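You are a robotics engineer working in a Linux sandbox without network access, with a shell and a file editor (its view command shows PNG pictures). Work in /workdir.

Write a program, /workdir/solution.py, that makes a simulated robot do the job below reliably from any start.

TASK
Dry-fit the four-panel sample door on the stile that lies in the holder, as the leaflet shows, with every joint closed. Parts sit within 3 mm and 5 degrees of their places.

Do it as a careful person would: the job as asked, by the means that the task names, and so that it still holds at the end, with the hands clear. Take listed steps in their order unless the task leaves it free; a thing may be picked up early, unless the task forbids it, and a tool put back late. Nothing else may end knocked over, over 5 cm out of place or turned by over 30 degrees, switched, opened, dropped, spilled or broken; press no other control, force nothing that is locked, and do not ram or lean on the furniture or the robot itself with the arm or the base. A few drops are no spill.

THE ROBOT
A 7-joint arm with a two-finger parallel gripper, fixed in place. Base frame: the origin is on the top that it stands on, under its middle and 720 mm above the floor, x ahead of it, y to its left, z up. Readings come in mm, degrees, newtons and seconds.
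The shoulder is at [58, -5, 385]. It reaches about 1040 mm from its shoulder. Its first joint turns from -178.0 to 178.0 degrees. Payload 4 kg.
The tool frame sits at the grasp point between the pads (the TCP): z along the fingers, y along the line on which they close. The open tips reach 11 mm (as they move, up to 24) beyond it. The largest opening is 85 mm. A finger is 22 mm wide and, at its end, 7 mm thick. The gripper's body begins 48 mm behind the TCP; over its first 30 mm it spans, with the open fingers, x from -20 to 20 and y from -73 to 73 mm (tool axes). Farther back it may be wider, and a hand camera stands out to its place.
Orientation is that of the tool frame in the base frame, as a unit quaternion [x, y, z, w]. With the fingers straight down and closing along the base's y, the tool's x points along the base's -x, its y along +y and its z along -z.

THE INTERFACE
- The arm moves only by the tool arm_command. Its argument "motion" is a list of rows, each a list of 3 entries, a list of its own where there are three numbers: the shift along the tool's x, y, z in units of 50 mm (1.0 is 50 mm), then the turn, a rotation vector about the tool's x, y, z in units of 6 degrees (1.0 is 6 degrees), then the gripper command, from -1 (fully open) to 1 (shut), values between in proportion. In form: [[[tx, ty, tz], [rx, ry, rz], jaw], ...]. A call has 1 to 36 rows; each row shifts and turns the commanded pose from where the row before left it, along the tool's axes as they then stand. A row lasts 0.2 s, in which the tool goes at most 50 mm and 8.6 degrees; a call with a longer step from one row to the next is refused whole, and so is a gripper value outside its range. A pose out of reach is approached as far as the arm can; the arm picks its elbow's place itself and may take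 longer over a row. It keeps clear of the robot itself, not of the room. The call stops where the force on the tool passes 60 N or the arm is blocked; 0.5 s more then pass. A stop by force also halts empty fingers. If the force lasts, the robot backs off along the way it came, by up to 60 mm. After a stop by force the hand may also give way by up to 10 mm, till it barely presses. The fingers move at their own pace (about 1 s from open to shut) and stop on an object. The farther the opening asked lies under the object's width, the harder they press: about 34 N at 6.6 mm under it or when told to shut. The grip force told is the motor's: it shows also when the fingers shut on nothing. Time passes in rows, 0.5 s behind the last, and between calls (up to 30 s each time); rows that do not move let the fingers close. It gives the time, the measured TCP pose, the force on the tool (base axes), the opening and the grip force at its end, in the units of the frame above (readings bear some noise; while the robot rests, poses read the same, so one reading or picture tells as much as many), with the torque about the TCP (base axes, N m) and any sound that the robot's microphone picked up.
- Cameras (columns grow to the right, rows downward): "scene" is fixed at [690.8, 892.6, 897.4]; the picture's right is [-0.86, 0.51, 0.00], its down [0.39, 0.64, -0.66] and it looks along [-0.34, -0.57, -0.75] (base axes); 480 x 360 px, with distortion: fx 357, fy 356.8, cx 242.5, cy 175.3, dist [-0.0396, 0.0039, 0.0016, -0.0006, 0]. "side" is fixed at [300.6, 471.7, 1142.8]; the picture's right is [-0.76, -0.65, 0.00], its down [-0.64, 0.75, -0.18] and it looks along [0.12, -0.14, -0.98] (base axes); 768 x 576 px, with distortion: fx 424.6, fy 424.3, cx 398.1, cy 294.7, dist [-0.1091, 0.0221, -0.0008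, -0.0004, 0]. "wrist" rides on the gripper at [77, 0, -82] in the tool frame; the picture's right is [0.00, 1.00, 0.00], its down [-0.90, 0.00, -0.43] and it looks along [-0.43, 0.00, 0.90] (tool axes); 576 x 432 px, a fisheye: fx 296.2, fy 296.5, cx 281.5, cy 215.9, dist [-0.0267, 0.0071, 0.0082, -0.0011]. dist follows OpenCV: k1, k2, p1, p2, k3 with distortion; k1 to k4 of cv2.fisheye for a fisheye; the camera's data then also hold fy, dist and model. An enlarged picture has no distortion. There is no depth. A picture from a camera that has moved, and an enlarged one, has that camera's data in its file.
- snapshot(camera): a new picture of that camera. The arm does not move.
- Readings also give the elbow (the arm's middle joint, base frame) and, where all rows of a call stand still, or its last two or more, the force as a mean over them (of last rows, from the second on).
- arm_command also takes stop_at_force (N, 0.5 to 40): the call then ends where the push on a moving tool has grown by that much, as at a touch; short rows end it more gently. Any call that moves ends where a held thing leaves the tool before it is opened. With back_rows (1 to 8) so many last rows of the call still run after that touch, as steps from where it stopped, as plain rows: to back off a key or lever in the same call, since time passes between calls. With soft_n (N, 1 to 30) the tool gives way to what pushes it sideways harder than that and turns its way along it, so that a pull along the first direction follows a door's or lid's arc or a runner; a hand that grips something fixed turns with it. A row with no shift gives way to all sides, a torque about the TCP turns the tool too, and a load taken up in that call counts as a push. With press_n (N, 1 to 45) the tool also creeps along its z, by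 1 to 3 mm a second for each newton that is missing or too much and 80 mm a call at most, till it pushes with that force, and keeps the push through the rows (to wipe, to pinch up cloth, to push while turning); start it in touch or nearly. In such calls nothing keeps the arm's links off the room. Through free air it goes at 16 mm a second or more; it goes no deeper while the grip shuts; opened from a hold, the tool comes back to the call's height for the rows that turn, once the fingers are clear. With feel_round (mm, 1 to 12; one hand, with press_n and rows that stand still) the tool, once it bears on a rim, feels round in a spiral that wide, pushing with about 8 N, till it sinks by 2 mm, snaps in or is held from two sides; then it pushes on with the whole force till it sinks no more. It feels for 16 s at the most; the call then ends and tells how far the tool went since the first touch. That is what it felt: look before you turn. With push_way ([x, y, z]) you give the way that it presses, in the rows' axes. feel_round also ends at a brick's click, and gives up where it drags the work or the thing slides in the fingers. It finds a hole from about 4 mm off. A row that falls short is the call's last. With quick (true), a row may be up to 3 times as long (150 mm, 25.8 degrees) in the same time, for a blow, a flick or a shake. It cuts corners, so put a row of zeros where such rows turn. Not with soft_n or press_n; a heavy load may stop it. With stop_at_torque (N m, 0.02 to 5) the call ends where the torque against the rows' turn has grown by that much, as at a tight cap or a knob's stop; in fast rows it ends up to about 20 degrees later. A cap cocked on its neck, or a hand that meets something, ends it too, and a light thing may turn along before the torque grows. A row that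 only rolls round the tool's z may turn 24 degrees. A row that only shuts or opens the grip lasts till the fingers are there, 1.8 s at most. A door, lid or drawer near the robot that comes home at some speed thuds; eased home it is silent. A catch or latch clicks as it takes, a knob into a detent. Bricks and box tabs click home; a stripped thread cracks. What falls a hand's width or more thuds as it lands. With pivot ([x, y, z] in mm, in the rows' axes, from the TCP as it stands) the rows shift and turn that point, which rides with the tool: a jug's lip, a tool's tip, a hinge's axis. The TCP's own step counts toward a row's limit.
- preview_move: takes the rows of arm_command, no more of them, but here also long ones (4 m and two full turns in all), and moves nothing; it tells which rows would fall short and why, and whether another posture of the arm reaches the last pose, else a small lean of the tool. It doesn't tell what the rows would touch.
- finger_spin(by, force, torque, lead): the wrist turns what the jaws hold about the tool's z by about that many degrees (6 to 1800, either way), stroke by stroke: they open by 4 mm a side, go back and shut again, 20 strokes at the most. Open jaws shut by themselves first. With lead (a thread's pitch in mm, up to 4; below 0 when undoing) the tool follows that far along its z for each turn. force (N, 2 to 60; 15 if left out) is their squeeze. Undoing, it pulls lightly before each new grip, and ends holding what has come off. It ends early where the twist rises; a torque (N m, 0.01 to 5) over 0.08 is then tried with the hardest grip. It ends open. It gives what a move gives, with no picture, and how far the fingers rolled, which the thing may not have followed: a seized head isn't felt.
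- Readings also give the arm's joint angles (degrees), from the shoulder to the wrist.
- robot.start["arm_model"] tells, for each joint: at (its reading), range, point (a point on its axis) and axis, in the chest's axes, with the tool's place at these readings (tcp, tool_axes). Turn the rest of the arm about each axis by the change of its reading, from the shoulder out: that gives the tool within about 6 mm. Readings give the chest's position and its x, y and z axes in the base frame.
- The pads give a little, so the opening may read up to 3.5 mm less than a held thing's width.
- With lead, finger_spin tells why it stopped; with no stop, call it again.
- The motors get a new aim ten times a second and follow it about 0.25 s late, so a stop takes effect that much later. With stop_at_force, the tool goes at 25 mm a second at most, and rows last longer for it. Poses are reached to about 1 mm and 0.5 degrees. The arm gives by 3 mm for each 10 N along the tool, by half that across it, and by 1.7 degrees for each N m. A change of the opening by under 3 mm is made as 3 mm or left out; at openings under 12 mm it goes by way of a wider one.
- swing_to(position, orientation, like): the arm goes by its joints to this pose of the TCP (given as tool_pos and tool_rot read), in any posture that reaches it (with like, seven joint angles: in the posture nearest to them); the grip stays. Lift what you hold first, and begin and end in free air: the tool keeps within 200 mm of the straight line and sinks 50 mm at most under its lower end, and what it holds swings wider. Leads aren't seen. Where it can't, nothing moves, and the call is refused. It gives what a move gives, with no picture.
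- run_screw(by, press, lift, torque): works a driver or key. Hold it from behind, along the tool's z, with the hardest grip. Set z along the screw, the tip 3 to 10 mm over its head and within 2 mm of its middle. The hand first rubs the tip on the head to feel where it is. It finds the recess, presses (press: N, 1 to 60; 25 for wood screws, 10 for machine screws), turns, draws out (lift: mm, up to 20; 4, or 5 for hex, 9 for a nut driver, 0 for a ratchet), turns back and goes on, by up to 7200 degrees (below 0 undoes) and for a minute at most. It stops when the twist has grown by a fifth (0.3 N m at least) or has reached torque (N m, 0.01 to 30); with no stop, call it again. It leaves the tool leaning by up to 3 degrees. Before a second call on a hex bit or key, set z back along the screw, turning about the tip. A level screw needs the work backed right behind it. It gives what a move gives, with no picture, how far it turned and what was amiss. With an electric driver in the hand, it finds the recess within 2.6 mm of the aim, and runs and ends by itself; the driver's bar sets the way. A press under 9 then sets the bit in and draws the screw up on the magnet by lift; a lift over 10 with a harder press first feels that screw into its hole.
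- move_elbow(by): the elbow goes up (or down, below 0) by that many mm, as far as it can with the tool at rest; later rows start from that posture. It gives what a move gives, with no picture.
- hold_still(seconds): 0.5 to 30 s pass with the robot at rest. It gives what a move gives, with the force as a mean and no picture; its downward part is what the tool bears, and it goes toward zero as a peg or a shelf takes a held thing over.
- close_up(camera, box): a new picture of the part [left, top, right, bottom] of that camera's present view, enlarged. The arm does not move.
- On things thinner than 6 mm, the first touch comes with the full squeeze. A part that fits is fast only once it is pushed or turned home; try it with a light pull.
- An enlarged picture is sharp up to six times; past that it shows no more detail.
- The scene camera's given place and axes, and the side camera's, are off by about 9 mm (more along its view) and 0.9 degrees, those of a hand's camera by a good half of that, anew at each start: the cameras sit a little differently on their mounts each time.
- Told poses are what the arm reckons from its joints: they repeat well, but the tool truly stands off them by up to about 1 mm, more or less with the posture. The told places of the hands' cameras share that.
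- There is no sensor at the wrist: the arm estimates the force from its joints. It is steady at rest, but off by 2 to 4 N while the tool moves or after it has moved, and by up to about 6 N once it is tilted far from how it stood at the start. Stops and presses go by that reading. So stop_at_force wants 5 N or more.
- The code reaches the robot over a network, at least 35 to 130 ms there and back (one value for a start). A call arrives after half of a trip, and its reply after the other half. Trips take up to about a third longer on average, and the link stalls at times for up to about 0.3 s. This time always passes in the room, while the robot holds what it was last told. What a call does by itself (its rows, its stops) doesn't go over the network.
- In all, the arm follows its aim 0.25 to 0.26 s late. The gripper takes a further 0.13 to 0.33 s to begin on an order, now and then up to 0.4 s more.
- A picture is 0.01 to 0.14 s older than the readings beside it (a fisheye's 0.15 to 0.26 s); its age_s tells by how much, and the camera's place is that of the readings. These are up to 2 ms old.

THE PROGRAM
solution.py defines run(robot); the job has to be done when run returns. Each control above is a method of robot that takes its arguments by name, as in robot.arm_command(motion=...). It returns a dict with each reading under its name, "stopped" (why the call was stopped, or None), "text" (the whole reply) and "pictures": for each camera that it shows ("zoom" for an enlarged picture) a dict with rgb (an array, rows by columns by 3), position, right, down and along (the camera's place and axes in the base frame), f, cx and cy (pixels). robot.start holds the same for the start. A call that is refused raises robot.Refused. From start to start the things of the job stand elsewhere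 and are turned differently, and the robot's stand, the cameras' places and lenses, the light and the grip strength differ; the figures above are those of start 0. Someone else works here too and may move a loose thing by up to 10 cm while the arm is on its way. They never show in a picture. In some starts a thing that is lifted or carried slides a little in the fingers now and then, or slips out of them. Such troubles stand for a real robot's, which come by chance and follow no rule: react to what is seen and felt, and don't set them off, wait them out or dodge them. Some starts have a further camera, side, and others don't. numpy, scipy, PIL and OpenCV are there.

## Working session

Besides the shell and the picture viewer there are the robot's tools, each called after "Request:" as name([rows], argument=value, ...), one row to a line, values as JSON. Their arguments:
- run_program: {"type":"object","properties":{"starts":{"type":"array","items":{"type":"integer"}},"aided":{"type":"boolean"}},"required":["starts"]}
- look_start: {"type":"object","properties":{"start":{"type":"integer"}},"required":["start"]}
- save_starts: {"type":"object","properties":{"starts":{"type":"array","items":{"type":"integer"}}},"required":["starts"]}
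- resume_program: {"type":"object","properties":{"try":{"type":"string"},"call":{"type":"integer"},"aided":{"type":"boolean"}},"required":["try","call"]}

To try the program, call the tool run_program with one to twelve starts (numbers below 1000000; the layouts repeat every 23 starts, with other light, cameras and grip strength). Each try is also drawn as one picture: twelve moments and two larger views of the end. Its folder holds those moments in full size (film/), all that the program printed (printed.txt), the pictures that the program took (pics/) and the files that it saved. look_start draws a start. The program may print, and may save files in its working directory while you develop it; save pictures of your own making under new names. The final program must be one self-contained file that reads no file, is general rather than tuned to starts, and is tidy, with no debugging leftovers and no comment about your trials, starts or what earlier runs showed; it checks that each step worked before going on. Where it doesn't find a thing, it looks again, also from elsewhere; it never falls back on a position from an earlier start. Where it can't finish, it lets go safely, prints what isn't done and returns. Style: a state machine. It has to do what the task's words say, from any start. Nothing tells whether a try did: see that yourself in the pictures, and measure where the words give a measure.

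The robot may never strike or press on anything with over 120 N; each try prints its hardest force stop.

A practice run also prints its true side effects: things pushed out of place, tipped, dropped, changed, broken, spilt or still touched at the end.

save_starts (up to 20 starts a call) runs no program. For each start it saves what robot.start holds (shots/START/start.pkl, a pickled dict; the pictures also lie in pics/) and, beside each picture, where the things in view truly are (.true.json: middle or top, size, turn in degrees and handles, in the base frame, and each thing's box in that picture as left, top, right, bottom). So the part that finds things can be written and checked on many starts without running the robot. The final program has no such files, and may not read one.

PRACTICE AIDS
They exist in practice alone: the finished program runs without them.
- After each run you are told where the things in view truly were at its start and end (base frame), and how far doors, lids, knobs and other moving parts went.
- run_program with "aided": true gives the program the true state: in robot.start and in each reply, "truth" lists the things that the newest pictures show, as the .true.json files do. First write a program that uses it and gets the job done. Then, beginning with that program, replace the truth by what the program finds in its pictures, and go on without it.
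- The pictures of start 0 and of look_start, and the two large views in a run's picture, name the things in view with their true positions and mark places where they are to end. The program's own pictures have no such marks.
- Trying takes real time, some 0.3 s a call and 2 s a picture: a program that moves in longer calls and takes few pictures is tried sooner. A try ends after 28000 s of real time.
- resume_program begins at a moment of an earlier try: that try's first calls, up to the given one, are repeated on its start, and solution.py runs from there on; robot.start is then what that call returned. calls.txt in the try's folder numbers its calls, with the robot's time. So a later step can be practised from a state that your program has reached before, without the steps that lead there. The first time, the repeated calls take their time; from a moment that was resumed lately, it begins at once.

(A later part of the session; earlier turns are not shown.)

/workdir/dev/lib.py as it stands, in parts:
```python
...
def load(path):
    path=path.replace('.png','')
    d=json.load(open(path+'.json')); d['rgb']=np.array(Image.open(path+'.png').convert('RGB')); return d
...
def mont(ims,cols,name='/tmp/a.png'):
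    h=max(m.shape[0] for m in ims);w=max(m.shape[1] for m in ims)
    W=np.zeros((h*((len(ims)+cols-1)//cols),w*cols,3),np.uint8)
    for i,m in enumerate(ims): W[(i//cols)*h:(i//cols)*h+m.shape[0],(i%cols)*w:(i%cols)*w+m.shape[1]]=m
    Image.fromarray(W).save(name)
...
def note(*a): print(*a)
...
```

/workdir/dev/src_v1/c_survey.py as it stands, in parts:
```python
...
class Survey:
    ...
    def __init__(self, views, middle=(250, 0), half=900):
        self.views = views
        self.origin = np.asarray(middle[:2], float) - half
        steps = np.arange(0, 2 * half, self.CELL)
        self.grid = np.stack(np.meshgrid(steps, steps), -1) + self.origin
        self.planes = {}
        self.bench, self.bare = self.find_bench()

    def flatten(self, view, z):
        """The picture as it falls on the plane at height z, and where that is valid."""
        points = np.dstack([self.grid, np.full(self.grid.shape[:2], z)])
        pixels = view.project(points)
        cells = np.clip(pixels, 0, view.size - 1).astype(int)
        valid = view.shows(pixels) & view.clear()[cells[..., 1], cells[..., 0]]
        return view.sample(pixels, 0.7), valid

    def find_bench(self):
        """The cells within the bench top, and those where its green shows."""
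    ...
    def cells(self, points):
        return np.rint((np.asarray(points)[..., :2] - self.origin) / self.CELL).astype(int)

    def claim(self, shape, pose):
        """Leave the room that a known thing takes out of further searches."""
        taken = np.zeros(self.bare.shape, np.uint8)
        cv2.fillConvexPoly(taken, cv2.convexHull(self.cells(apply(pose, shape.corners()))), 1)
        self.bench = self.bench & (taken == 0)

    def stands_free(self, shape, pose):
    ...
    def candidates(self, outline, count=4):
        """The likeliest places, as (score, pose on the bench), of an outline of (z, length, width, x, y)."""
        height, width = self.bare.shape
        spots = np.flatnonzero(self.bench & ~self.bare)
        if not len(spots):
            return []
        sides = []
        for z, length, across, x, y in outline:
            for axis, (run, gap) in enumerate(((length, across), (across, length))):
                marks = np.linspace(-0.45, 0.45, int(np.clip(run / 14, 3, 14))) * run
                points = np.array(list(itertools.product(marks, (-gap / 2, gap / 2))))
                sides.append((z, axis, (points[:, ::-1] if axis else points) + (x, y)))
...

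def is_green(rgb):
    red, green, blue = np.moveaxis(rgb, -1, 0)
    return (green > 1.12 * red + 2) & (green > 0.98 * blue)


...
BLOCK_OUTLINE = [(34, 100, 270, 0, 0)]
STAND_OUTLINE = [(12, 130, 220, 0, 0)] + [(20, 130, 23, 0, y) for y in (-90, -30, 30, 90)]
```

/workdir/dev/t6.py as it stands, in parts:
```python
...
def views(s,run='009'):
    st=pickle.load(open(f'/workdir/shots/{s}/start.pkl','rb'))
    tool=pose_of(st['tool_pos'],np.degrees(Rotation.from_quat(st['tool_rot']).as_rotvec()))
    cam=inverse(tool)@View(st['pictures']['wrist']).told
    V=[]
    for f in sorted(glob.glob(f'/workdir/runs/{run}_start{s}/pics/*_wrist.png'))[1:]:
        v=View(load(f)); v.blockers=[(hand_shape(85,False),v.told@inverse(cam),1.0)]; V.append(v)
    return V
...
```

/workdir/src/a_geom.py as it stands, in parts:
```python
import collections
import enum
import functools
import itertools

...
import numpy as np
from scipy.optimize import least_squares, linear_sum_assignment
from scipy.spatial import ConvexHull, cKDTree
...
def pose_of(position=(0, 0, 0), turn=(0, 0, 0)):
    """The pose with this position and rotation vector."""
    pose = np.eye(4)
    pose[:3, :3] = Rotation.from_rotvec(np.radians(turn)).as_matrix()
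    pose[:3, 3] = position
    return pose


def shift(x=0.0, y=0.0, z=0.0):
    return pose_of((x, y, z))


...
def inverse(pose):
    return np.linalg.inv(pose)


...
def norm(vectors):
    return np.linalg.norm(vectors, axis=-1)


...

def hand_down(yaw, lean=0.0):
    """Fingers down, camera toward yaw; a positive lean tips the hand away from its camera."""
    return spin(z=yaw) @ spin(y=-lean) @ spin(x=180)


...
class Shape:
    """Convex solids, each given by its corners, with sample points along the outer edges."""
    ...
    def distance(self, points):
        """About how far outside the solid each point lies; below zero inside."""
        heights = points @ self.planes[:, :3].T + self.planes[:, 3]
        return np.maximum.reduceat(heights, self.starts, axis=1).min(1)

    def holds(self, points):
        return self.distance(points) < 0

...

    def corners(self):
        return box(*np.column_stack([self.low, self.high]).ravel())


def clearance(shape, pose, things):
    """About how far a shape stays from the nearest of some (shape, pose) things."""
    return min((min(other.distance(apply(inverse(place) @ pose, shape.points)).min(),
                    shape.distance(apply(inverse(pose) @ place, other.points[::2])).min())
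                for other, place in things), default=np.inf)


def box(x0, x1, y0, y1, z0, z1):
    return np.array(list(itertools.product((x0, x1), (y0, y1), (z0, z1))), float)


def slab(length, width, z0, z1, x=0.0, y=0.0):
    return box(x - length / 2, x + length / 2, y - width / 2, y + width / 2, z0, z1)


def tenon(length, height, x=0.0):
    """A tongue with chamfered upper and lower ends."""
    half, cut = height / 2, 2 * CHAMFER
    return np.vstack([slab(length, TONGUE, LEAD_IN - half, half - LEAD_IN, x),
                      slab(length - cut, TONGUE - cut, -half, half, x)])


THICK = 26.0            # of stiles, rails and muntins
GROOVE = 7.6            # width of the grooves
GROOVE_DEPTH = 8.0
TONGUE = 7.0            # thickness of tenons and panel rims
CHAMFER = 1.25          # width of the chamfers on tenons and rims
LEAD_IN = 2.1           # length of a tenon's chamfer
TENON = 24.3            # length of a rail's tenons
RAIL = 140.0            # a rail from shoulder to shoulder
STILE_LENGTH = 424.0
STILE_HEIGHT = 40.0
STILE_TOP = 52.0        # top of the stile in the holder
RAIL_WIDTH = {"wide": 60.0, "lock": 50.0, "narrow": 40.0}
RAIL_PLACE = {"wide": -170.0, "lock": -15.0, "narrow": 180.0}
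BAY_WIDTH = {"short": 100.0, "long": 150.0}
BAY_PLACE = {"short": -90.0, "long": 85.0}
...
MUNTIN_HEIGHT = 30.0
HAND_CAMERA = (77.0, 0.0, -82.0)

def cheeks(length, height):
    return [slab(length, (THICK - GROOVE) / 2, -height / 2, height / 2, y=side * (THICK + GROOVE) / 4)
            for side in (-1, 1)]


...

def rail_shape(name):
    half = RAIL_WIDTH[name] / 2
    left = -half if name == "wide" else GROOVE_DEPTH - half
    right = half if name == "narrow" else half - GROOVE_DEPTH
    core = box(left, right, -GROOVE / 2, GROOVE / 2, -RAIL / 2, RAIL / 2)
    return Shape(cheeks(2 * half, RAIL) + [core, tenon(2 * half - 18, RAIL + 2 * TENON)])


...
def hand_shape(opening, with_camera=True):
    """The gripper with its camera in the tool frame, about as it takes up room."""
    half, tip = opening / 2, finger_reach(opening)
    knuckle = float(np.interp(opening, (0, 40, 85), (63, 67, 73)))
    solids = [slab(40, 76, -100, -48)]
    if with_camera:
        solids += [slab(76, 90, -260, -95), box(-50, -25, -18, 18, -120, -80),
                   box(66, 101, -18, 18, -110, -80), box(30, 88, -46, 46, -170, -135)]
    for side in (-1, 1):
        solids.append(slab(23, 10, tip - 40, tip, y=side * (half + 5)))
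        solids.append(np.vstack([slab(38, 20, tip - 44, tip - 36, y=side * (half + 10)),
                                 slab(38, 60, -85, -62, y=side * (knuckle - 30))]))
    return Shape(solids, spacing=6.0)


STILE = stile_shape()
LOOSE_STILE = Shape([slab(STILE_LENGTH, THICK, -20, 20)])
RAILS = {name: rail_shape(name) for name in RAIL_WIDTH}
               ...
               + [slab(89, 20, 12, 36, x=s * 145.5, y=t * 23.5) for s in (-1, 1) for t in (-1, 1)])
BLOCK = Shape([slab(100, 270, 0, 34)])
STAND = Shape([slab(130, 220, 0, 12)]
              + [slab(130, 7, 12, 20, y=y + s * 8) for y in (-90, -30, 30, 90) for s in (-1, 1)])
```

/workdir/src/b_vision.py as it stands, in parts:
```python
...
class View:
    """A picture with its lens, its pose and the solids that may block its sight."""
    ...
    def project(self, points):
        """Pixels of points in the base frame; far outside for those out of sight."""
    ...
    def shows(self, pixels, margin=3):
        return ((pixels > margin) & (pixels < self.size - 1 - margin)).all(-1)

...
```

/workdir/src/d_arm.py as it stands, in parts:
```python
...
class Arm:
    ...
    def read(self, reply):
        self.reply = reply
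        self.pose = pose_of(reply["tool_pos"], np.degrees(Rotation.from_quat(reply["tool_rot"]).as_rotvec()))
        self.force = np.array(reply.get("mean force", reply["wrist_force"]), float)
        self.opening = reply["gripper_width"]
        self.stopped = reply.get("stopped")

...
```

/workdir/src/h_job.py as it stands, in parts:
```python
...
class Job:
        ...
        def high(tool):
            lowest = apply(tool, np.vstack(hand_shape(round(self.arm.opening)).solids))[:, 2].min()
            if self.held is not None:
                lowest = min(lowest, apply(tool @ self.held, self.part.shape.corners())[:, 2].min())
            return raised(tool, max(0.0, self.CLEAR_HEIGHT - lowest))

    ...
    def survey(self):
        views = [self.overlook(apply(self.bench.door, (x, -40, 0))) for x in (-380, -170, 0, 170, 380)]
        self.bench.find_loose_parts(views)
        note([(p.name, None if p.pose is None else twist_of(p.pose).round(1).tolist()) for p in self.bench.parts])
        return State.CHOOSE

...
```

View /tmp/a.png

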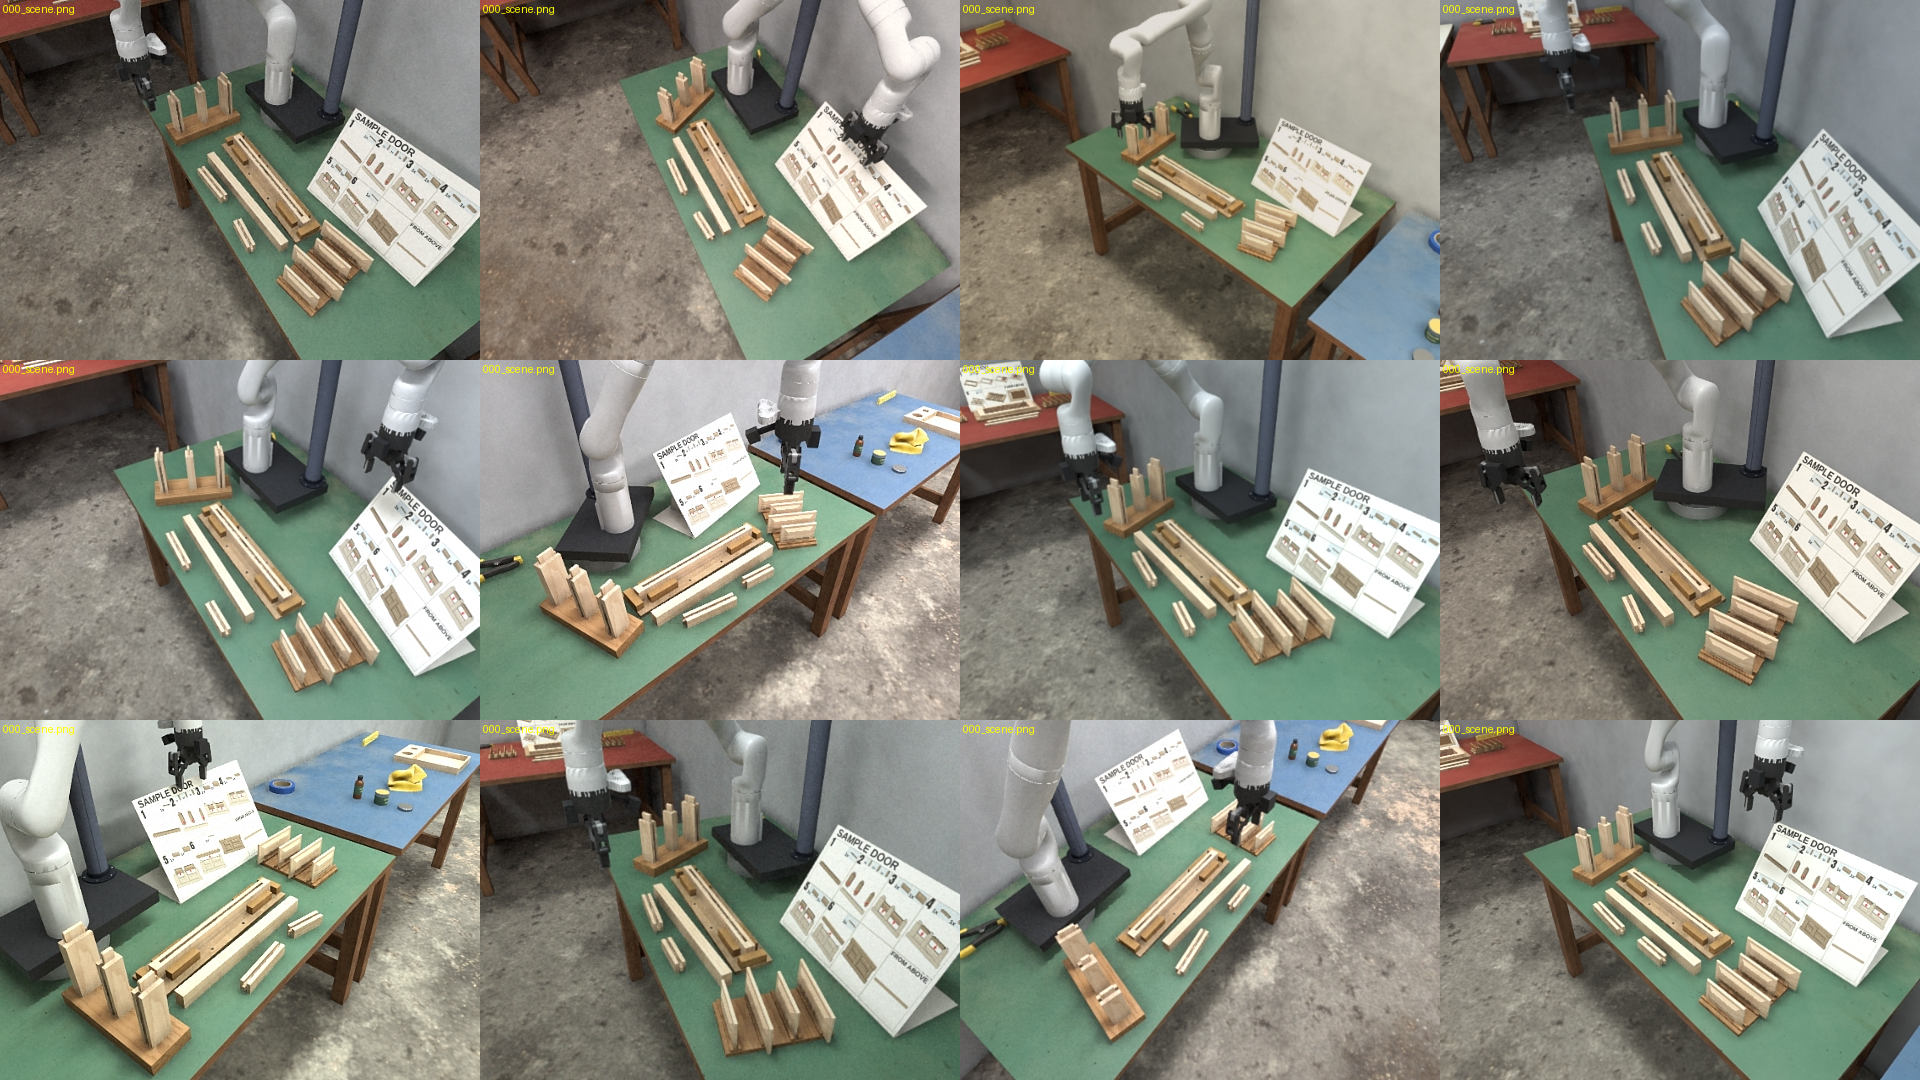

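```bash
cd /workdir && cat > dev/t15.py <<'EOF'
exec(open('/workdir/dev/t6.py').read().split("if __name__")[0])
def ring(r,z0,z1,x,y):
    a=np.radians(np.arange(0,360,45)+22.5); return np.array([(x+r*np.cos(t),y+r*np.sin(t),z) for t in a for z in (z0,z1)])
BASE=Shape([box(-100,135,-80,200,70,100),ring(95,0,70,0,0),ring(52,100,400,60,0),ring(30,100,900,-50,140)],4)
ims=[]
for s in (0,2,5,9):
    V=views(s); print(len(V))
    for v in V[:3]:
        im=v.rgb.astype(np.uint8).copy()
        im=(255*(im/255.)**0.6).astype(np.uint8)
        for uv in v.project(BASE.points):
            if v.shows(uv): cv2.circle(im,tuple(np.rint(uv).astype(int)),1,(255,0,0),-1)
        ims.append(im)
mont(ims,3)
EOF
python3 dev/t15.py; ls runs/009_start0/pics | head -40
```

```text
5
5
5
5
000_scene.json
000_scene.png
000_side.json
000_side.png
000_wrist.json
000_wrist.png
004_wrist.json
004_wrist.png
006_wrist.json
006_wrist.png
009_wrist.json
009_wrist.png
012_wrist.json
012_wrist.png
014_wrist.json
014_wrist.png
```

View /tmp/a.png

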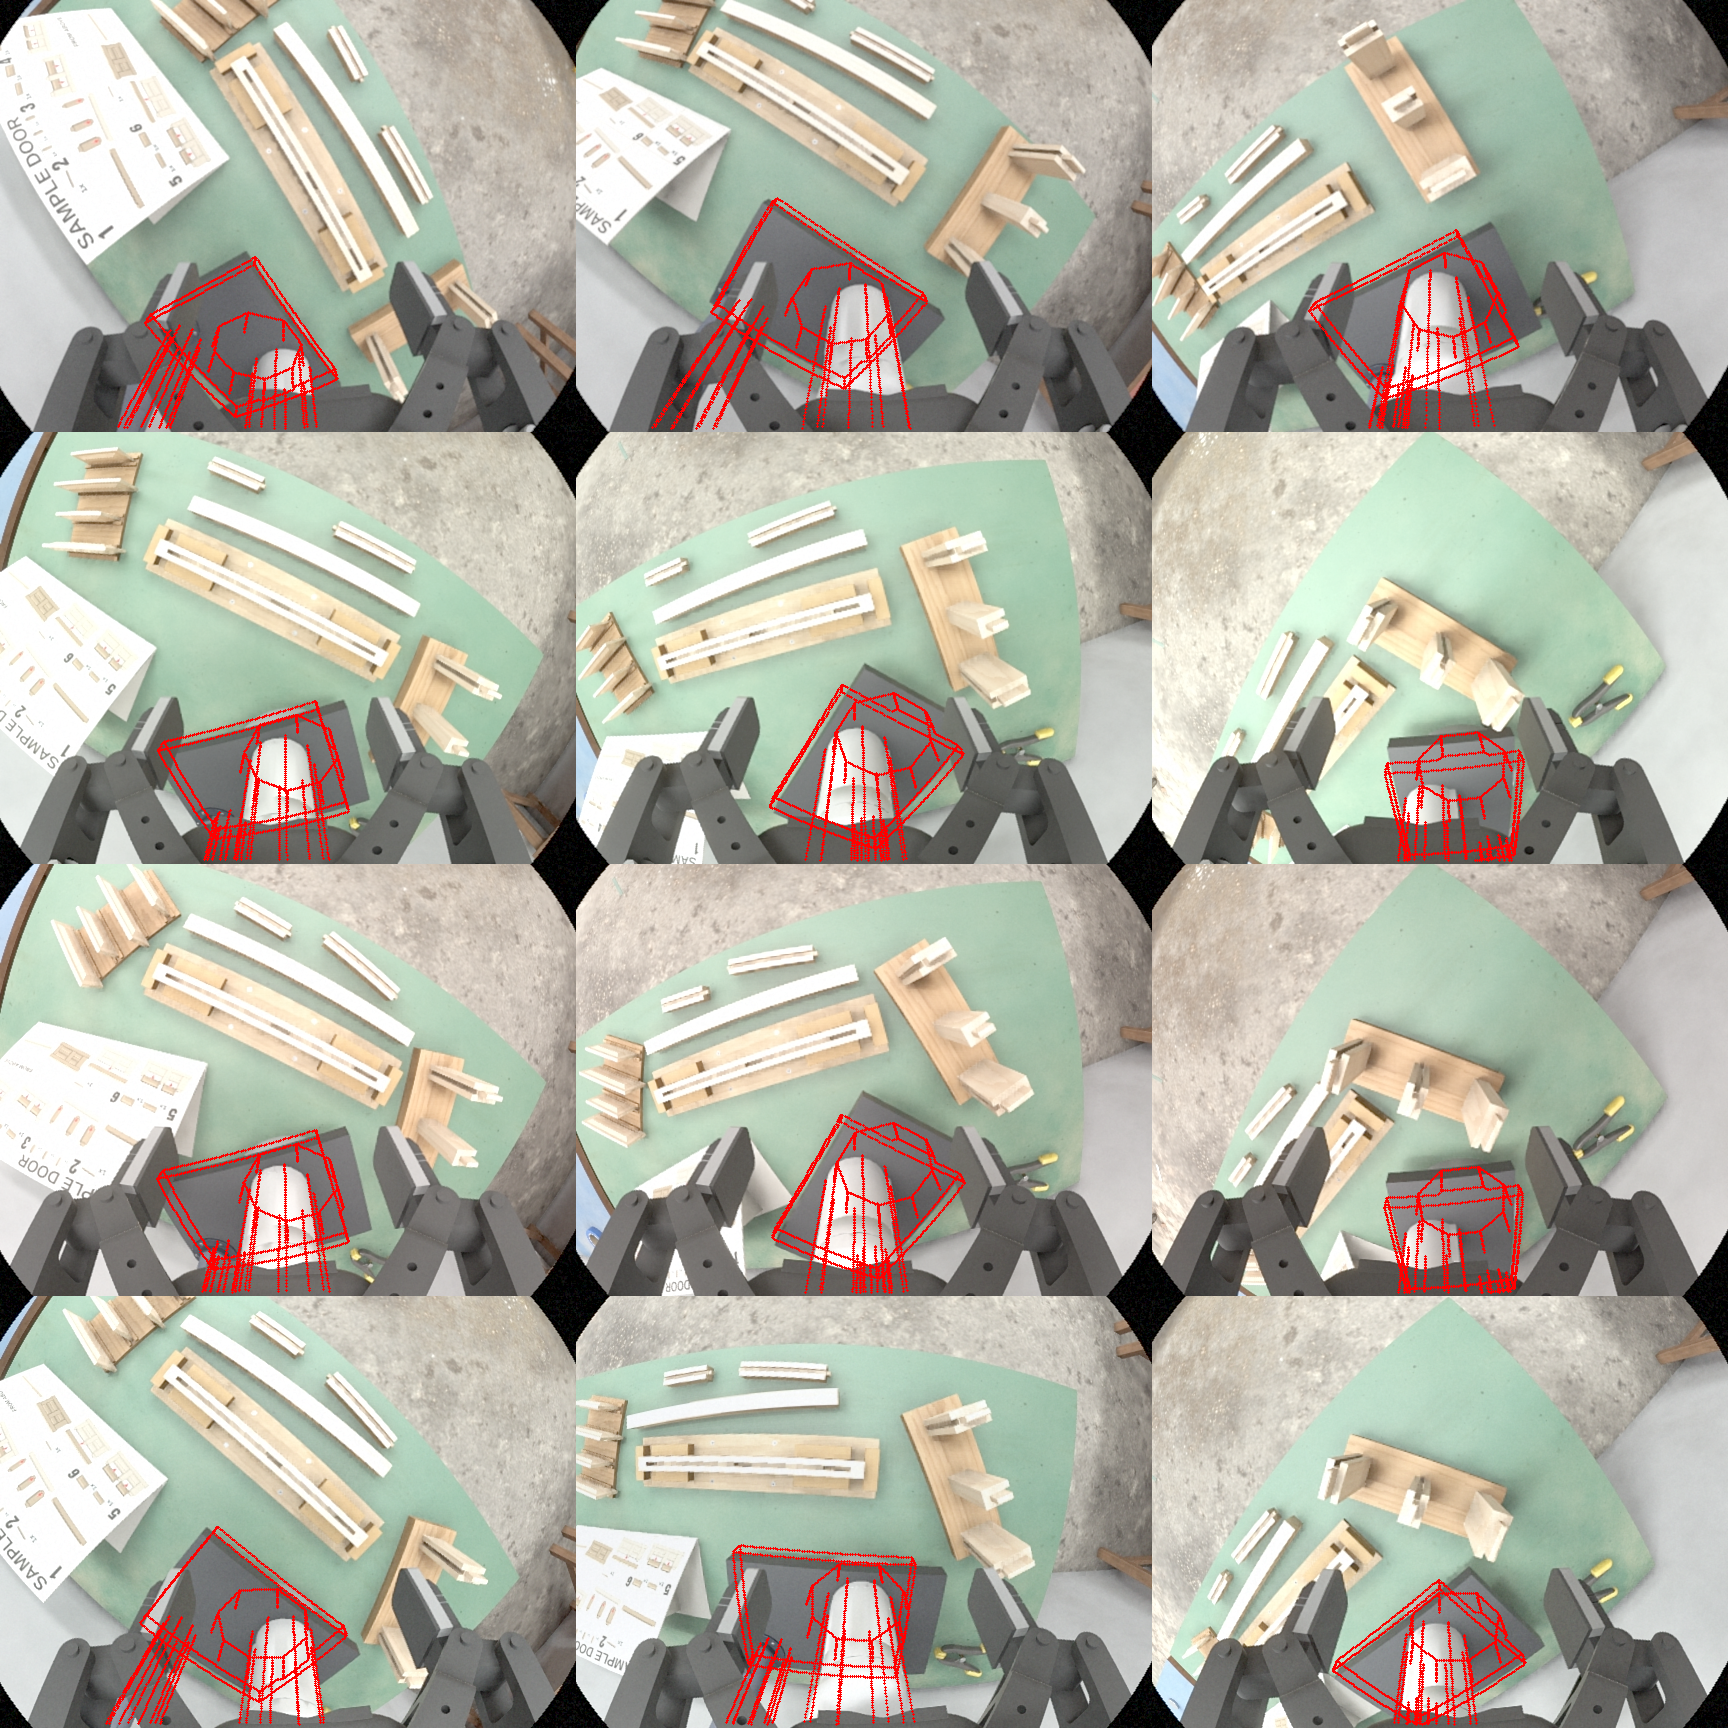

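```bash
cd /workdir && cat > dev/t15.py <<'EOF'
exec(open('/workdir/dev/t6.py').read().split("if __name__")[0])
def ring(r,z0,z1,x,y):
    a=np.radians(np.arange(0,360,45)+22.5); return np.array([(x+r*np.cos(t),y+r*np.sin(t),z) for t in a for z in (z0,z1)])
BASE=Shape([box(-100,130,-120,200,65,100),ring(50,100,400,60,0),ring(28,100,900,-40,140)],6)
ims=[]
for s in (0,1,2,5,7,8):
    st=pickle.load(open(f'/workdir/shots/{s}/start.pkl','rb'))
    for v in (View(st['pictures']['side']),):
        im=v.rgb.astype(np.uint8).copy()
        im=(255*(im/255.)**0.6).astype(np.uint8)
        im=cv2.resize(im,None,fx=2,fy=2,interpolation=cv2.INTER_CUBIC)
        for uv in v.project(BASE.points):
            if v.shows(uv): cv2.circle(im,tuple(np.rint(uv*2).astype(int)),1,(255,0,0),-1)
        c=np.clip((v.project(np.array([[20,40,100.]]))[0]*2).astype(int),260,np.array(im.shape[1::-1])-260)
        ims.append(im[c[1]-260:c[1]+260,c[0]-260:c[0]+260])
mont(ims,3)
EOF
python3 dev/t15.py
```

```text
(no output)
```

View /tmp/a.png

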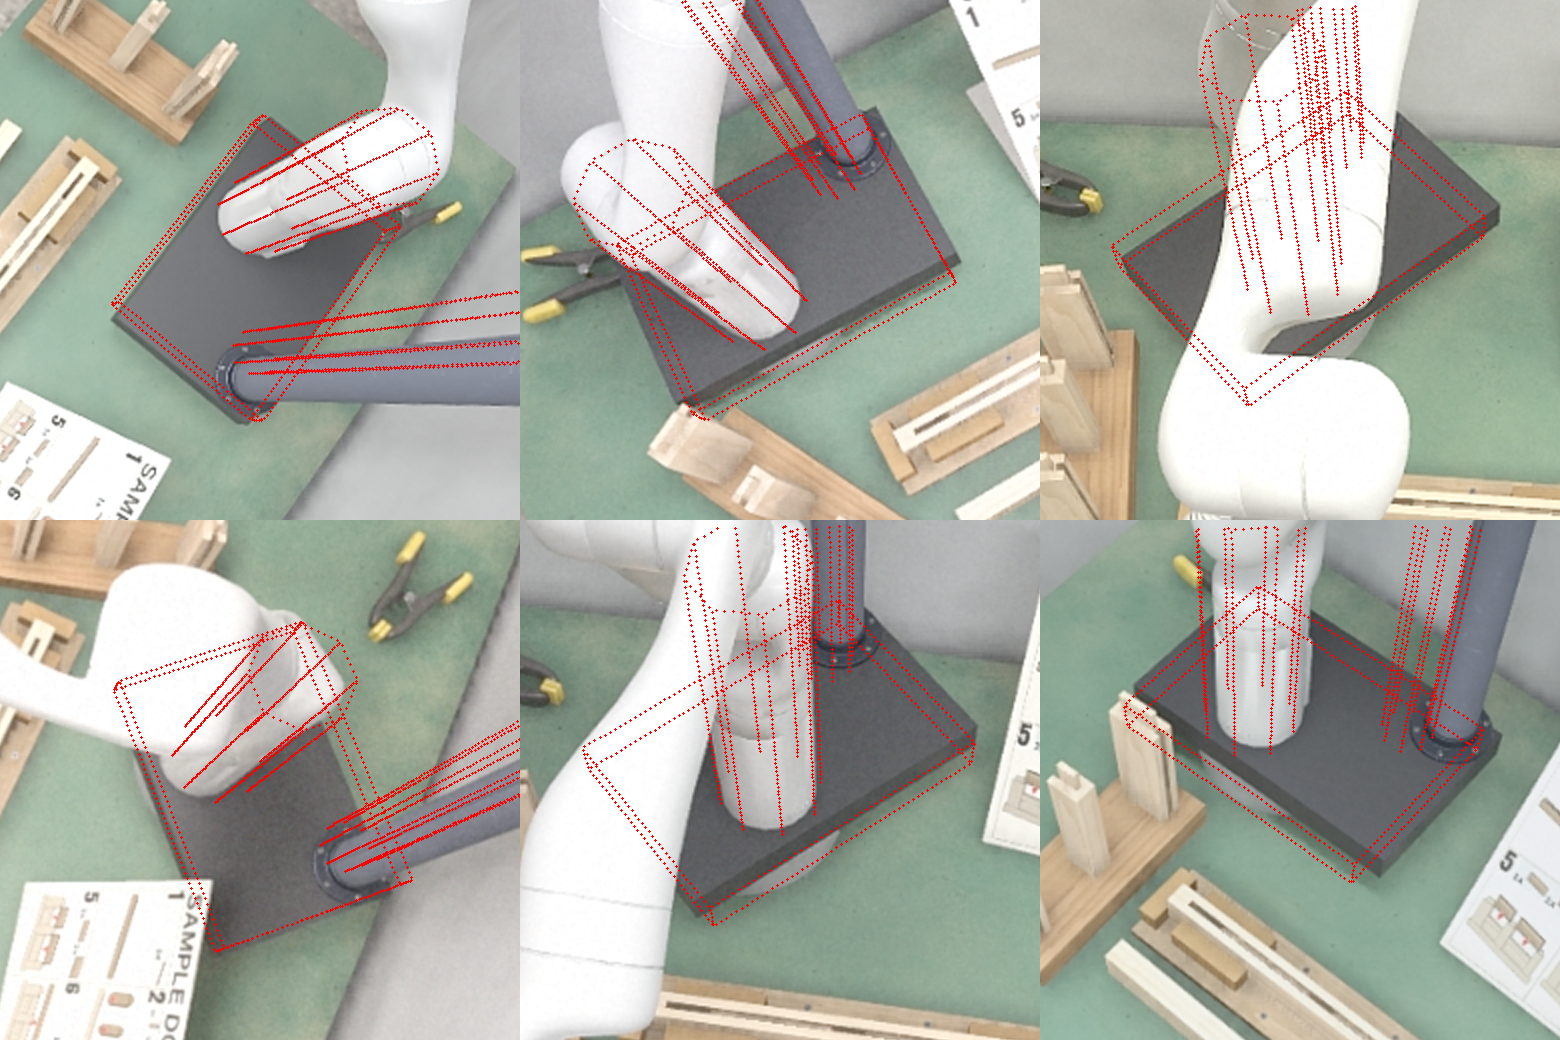

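```bash
cd /workdir && mkdir -p dev/src_v2 && cp src/*.py dev/src_v2/ && python3 - <<'EOF'
import re
p='src/a_geom.py'; s=open(p).read()
s=s.replace('''import collections
import enum
''','''import collections
import dataclasses
import enum
''')
s=s.replace('''def hand_down(yaw, lean=0.0):''','''def tilt_of(tool):
    """How far the fingers are from pointing straight down."""
    return np.degrees(np.arccos(np.clip(-tool[2, 2], -1, 1)))


def withdrawn(tool, by):
    """The tool moved back as nearly upward as keeps the fingers in their planes."""
    way = np.array([0, 0, 1]) - tool[2, 1] * tool[:3, 1]
    return shift(*(by * way / norm(way))) @ tool


def hand_down(yaw, lean=0.0):''')
s=s.replace('''    def corners(self):
        return box(*np.column_stack([self.low, self.high]).ravel())


def clearance(shape, pose, things):
    """About how far a shape stays from the nearest of some (shape, pose) things."""
    return min((min(other.distance(apply(inverse(place) @ pose, shape.points)).min(),
                    shape.distance(apply(inverse(pose) @ place, other.points[::2])).min())
                for other, place in things), default=np.inf)
''','''    def corners(self):
        return box(*np.column_stack([self.low, self.high]).ravel())

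    def nearby(self, points, within):
        """Those of the points that lie near its box."""
        return points[((points > self.low - within) & (points < self.high + within)).all(1)]

    def body(self, count):
        """Points strewn evenly through it."""
        points = np.random.default_rng(0).uniform(self.low, self.high, (8 * count, 3))
        return points[self.holds(points)][:count]


def clearance(shape, pose, things, most=10.0):
    """About how far a shape stays from the nearest of some (shape, pose) things."""
    for other, place in things:
        relative = inverse(place) @ pose
        for solid, points in ((other, apply(relative, shape.points)),
                              (shape, apply(inverse(relative), other.points[::2]))):
            most = solid.distance(solid.nearby(points, most)).min(initial=most)
        if most < 0:
            break
    return most


class Relief:
    """How high things stand over each place of the bench, with a margin round them."""

    CELL, HALF, MARGIN = 5.0, 1500.0, 15.0

    def __init__(self, things):
        heights = np.zeros((round(2 * self.HALF / self.CELL),) * 2, np.float32)
        solids = [apply(pose, solid) for shape, pose in things for solid in shape.solids]
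        for solid in sorted(solids, key=lambda corners: corners[:, 2].max()):
            cv2.fillConvexPoly(heights, cv2.convexHull(self.cells(solid)), solid[:, 2].max())
        self.heights = cv2.dilate(heights, np.ones((9, 9))) + self.MARGIN

    def cells(self, points):
        return np.rint((points[:, :2] + self.HALF) / self.CELL).astype(np.int32)

    def lift(self, points, floor=0.0):
        """By how much the points have to rise to pass over everything and over the floor."""
        columns, rows = self.cells(points).T
        return max(0.0, (np.maximum(self.heights[rows, columns], floor) - points[:, 2]).max())
''')
s=s.replace('''def rail_shape(name):''','''def top_stile_shape():
    """The stile with its groove down."""
    run = STILE_LENGTH - 42
    plugs = [slab(21, GROOVE, -20, GROOVE_DEPTH - 20, side * (run + 21) / 2) for side in (-1, 1)]
    return Shape(cheeks(STILE_LENGTH, STILE_HEIGHT) + [slab(STILE_LENGTH, GROOVE, GROOVE_DEPTH - 20, 20)] + plugs)


def rail_shape(name):''')
s=s.replace("slab(76, 90, -260, -95)","slab(76, 90, -330, -95)")
s=s.replace("LOOSE_STILE = Shape([slab(STILE_LENGTH, THICK, -20, 20)])","TOP_STILE = top_stile_shape()")
s=s.replace('''BLOCK = Shape([slab(100, 270, 0, 34)])
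STAND = Shape([slab(130, 220, 0, 12)]
              + [slab(130, 7, 12, 20, y=y + s * 8) for y in (-90, -30, 30, 90) for s in (-1, 1)])
''','''BLOCK = Shape([slab(100, 270, 0, 34)])
STAND = Shape([slab(130, 220, 0, SLOT_FLOOR)]
              + [slab(130, 7, SLOT_FLOOR, SLOT_TOP, y=y + s * 8) for y in STAND_SLOTS for s in (-1, 1)])
LEAFLET = Shape([np.vstack([slab(420, 193, 0, 1), slab(420, 2, 264, 265)])], spacing=6.0)
ROBOT_PLATE = Shape([box(-95, 125, -122, 207, 0, 100)], spacing=6.0)
ROBOT_POSTS = Shape([slab(96, 96, 100, 440, x=60), slab(70, 70, 100, 900, -50, 165)], spacing=6.0)
''')
s=s.replace('''HAND_CAMERA = (77.0''','''BLOCK_SLOTS = (-100, 0, 100)
STAND_SLOTS = (-90, -30, 30, 90)
SLOT_FLOOR, SLOT_TOP = 12.0, 20.0
HAND_CAMERA = (77.0''')
open(p,'w').write(s)

p='src/c_survey.py'; s=open(p).read()
s=s.replace("STAND_OUTLINE = [(12, 130, 220, 0, 0)] + [(20, 130, 23, 0, y) for y in (-90, -30, 30, 90)]",
"STAND_OUTLINE = [(SLOT_FLOOR, 130, 220, 0, 0)] + [(SLOT_TOP, 130, 23, 0, y) for y in STAND_SLOTS]")
s=s.replace('''    def claim(self, shape, pose):
        """Leave the room that a known thing takes out of further searches."""
        taken = np.zeros(self.bare.shape, np.uint8)
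        cv2.fillConvexPoly(taken, cv2.convexHull(self.cells(apply(pose, shape.corners()))), 1)
        self.bench = self.bench & (taken == 0)
''','''    def cover(self, things, view=None, margin=0):
        """The cells that lie under things, or behind them as a picture has it."""
        covered = np.zeros(self.bare.shape, np.uint8)
        for corners in (apply(pose, solid) for shape, pose in things for solid in shape.solids):
            if view is not None:
                eye = view.pose[:3, 3]
                corners = eye + (corners - eye) * eye[2] / np.maximum(eye[2] - corners[:, 2:], 20)
            cv2.fillConvexPoly(covered, cv2.convexHull(self.cells(corners)), 1)
        return cv2.dilate(covered, np.ones((2 * margin + 1,) * 2)) > 0

    def claim(self, shape, pose):
        """Leave the room that a known thing takes out of further searches."""
        self.open &= ~self.cover([(shape, pose)])
''')
s=s.replace('''        self.bench, self.bare = self.find_bench()
''','''        self.bench, self.bare = self.find_bench()
        self.open = self.bench & ~self.bare
''')
s=s.replace("spots = np.flatnonzero(self.bench & ~self.bare)","spots = np.flatnonzero(self.open)")
s=s.replace("/ self.CELL).astype(int)\n\n    def cover","/ self.CELL).astype(np.int32)\n\n    def cover")
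s=s.replace('''def is_green(rgb):''','''class Hull:
    """The room over the bench, with the votes of the pictures on where a thing is.

    Each picture votes along its lines of sight: for, where it shows the colour of
    the thing, and against, where it shows the bench.
    """

    LAYER = 4.0
    LAYERS = 68

    def __init__(self, survey, maps, things=()):
        self.survey = survey
        self.size = np.array([survey.CELL, survey.CELL, self.LAYER])
        self.origin = np.r_[survey.origin, -self.LAYER / 2]
        self.votes = np.zeros((self.LAYERS, *survey.bare.shape), np.float32)
        for view, votes in zip(survey.views, maps):
            x, y, z = (view.pose[:3, 3] - self.origin) / self.size
            for k, layer in enumerate(self.votes):
                scale = z / max(z - k, 5)
                warp = np.array([[scale, 0, x * (1 - scale)], [0, scale, y * (1 - scale)]])
                layer += cv2.warpAffine(votes, warp, layer.shape, flags=cv2.INTER_LINEAR | cv2.WARP_INVERSE_MAP)
        self.votes[0] = -len(maps)
        for shape, pose in things:
            corners = self.cells(apply(pose, shape.corners()))
            cells = np.mgrid[tuple(map(slice, corners.min(0), corners.max(0) + 1))].reshape(3, -1).T
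            inside = shape.distance(apply(inverse(pose), cells * self.size + self.origin)) < -1
            self.votes[tuple(cells[inside].T[::-1])] = -len(maps)

    def cells(self, points):
        cells = np.rint((points - self.origin) / self.size).astype(int)
        return np.clip(cells, 0, np.array(self.votes.shape[::-1]) - 1)

    def likely_places(self, count, random):
        """Points over the bench, drawn where the votes are high."""
        votes = (self.votes * self.survey.bench).ravel()
        cells = np.flatnonzero(votes > 0.3 * max(votes.max(), 1))
        if not len(cells):
            return np.zeros((0, 3))
        drawn = random.choice(cells, count, p=votes[cells] ** 3 / (votes[cells] ** 3).sum())
        return np.column_stack(np.unravel_index(drawn, self.votes.shape)[::-1]) * self.size + self.origin

    def search(self, shape, turns, upright=False, count=1):
        """The poses that gather the most votes, from scattered ones that start with these turns."""
        random, body = np.random.default_rng(0), shape.body(100)
        places = self.likely_places(len(turns), random)
        if not len(places):
            return []
        free = np.array([1, 1, 0, 0, 0, 1]) if upright else np.ones(6)
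        places = (places - turns.apply(random.choice(body, len(turns))) / 2) * free[:3]
        swing = 1 / np.maximum(np.sqrt((shape.high ** 2).sum() - shape.high ** 2), 25)
        for size, keep in ((14, 400), (10, 200), (7, 100), (5, 60), (3.5, 40), (2.5, 30), (2, 20), (0, count)):
            points = np.einsum("nij,pj->npi", turns.as_matrix(), body) + places[:, None]
            scores = self.votes[tuple(self.cells(points).T[::-1])].mean(0) - places[:, 2] / 400
            best = self.distinct(np.argsort(-scores)[:2500], places, turns, shape.high, keep)
            if size:
                jumps = random.normal(size=(6000, 6)) * free * size * random.uniform(0.2, 1, (6000, 1))
                jumps[:len(best)] = 0
                best = np.resize(best, len(jumps))
                places = places[best] + jumps[:, :3]
                turns = turns[best] * Rotation.from_rotvec(jumps[:, 3:] * swing)
        note("hull", scores[best].round(2))
        return [pose_of(places[k], np.degrees(turns[k].as_rotvec())) for k in best]

    @staticmethod
    def distinct(order, places, turns, half, count):
        """The first few in the order that differ in where they are or how they lie."""
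        axes = turns[order].as_matrix()
        spread = np.einsum("nij,j,nkj->nik", axes, half, axes).reshape(-1, 9)
        marks, kept = np.hstack([places[order], spread]), []
        while len(order) and len(kept) < count:
            kept.append(order[0])
            far = norm(marks - marks[0]) > 9
            order, marks = order[far], marks[far]
        return np.array(kept)


def wood_maps(survey, parts, racks, others):
    """Votes for the pale wood of the door where none of the known parts accounts for it."""
    flats, zones = [], []
    for view in survey.views:
        flat, valid = survey.flatten(view, 0.0)
        red, green, blue = np.moveaxis(flat, -1, 0)
        bins = np.dstack([flat.mean(2) / 16, (red - green + 30) / 5, (red - blue + 30) / 8])
        zone = np.select([~valid, survey.cover(parts, view), survey.cover(parts, view, 2),
                          survey.cover(others, view, 3), survey.cover(racks, view, 2)], [0, 1, 0, 0, 2], 3)
        flats.append((np.clip(bins, 0, 19).astype(int) @ (400, 20, 1), valid & is_green(flat)))
        zones.append(zone)
    colours, green = map(np.array, zip(*flats))
    zones = np.array(zones)
    shares = np.array([np.bincount(colours[(zones == zone) & ~green], minlength=8000) for zone in range(4)])
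    shares = gaussian_filter((shares / (shares.sum(1, keepdims=True) + 1)).reshape(4, 20, 20, 20), (0, 1, 0.7, 0.7))
    shares = shares.reshape(4, -1)
    pale = np.clip(3 * shares[1] / (shares[1] + shares + 1e-4) - 1.2, 0, 1)
    return np.where(green, -2, pale[zones, colours] * (zones >= 2)).astype(np.float32)


def paper_maps(survey):
    """Votes for white paper."""
    maps = []
    for view in survey.views:
        flat, valid = survey.flatten(view, 0.0)
        white = flat.min(2) > 0.82 * np.percentile(view.rgb.min(2), 99.5)
        maps.append((valid * np.where(is_green(flat), -2, white)).astype(np.float32))
    return maps


def is_green(rgb):''')
open(p,'w').write(s)
p='src/a_geom.py'; s=open(p).read()
s=s.replace("from scipy.optimize","from scipy.ndimage import gaussian_filter\nfrom scipy.optimize")
open(p,'w').write(s)
EOF
grep -n "LOOSE_STILE" src/*.py dev/*.py | cut -c1-120
```

```text
src/e_bench.py:54:    return parts + [Part(6, "stile", "top", LOOSE_STILE, 0, STILE_HEIGHT + RAIL)]
dev/t6.py:25:        ('stile',STILE_OUTLINE,LOOSE_STILE,[(t['centre'],t['yaw']) for t in T if t['name']=='door stile' an
```

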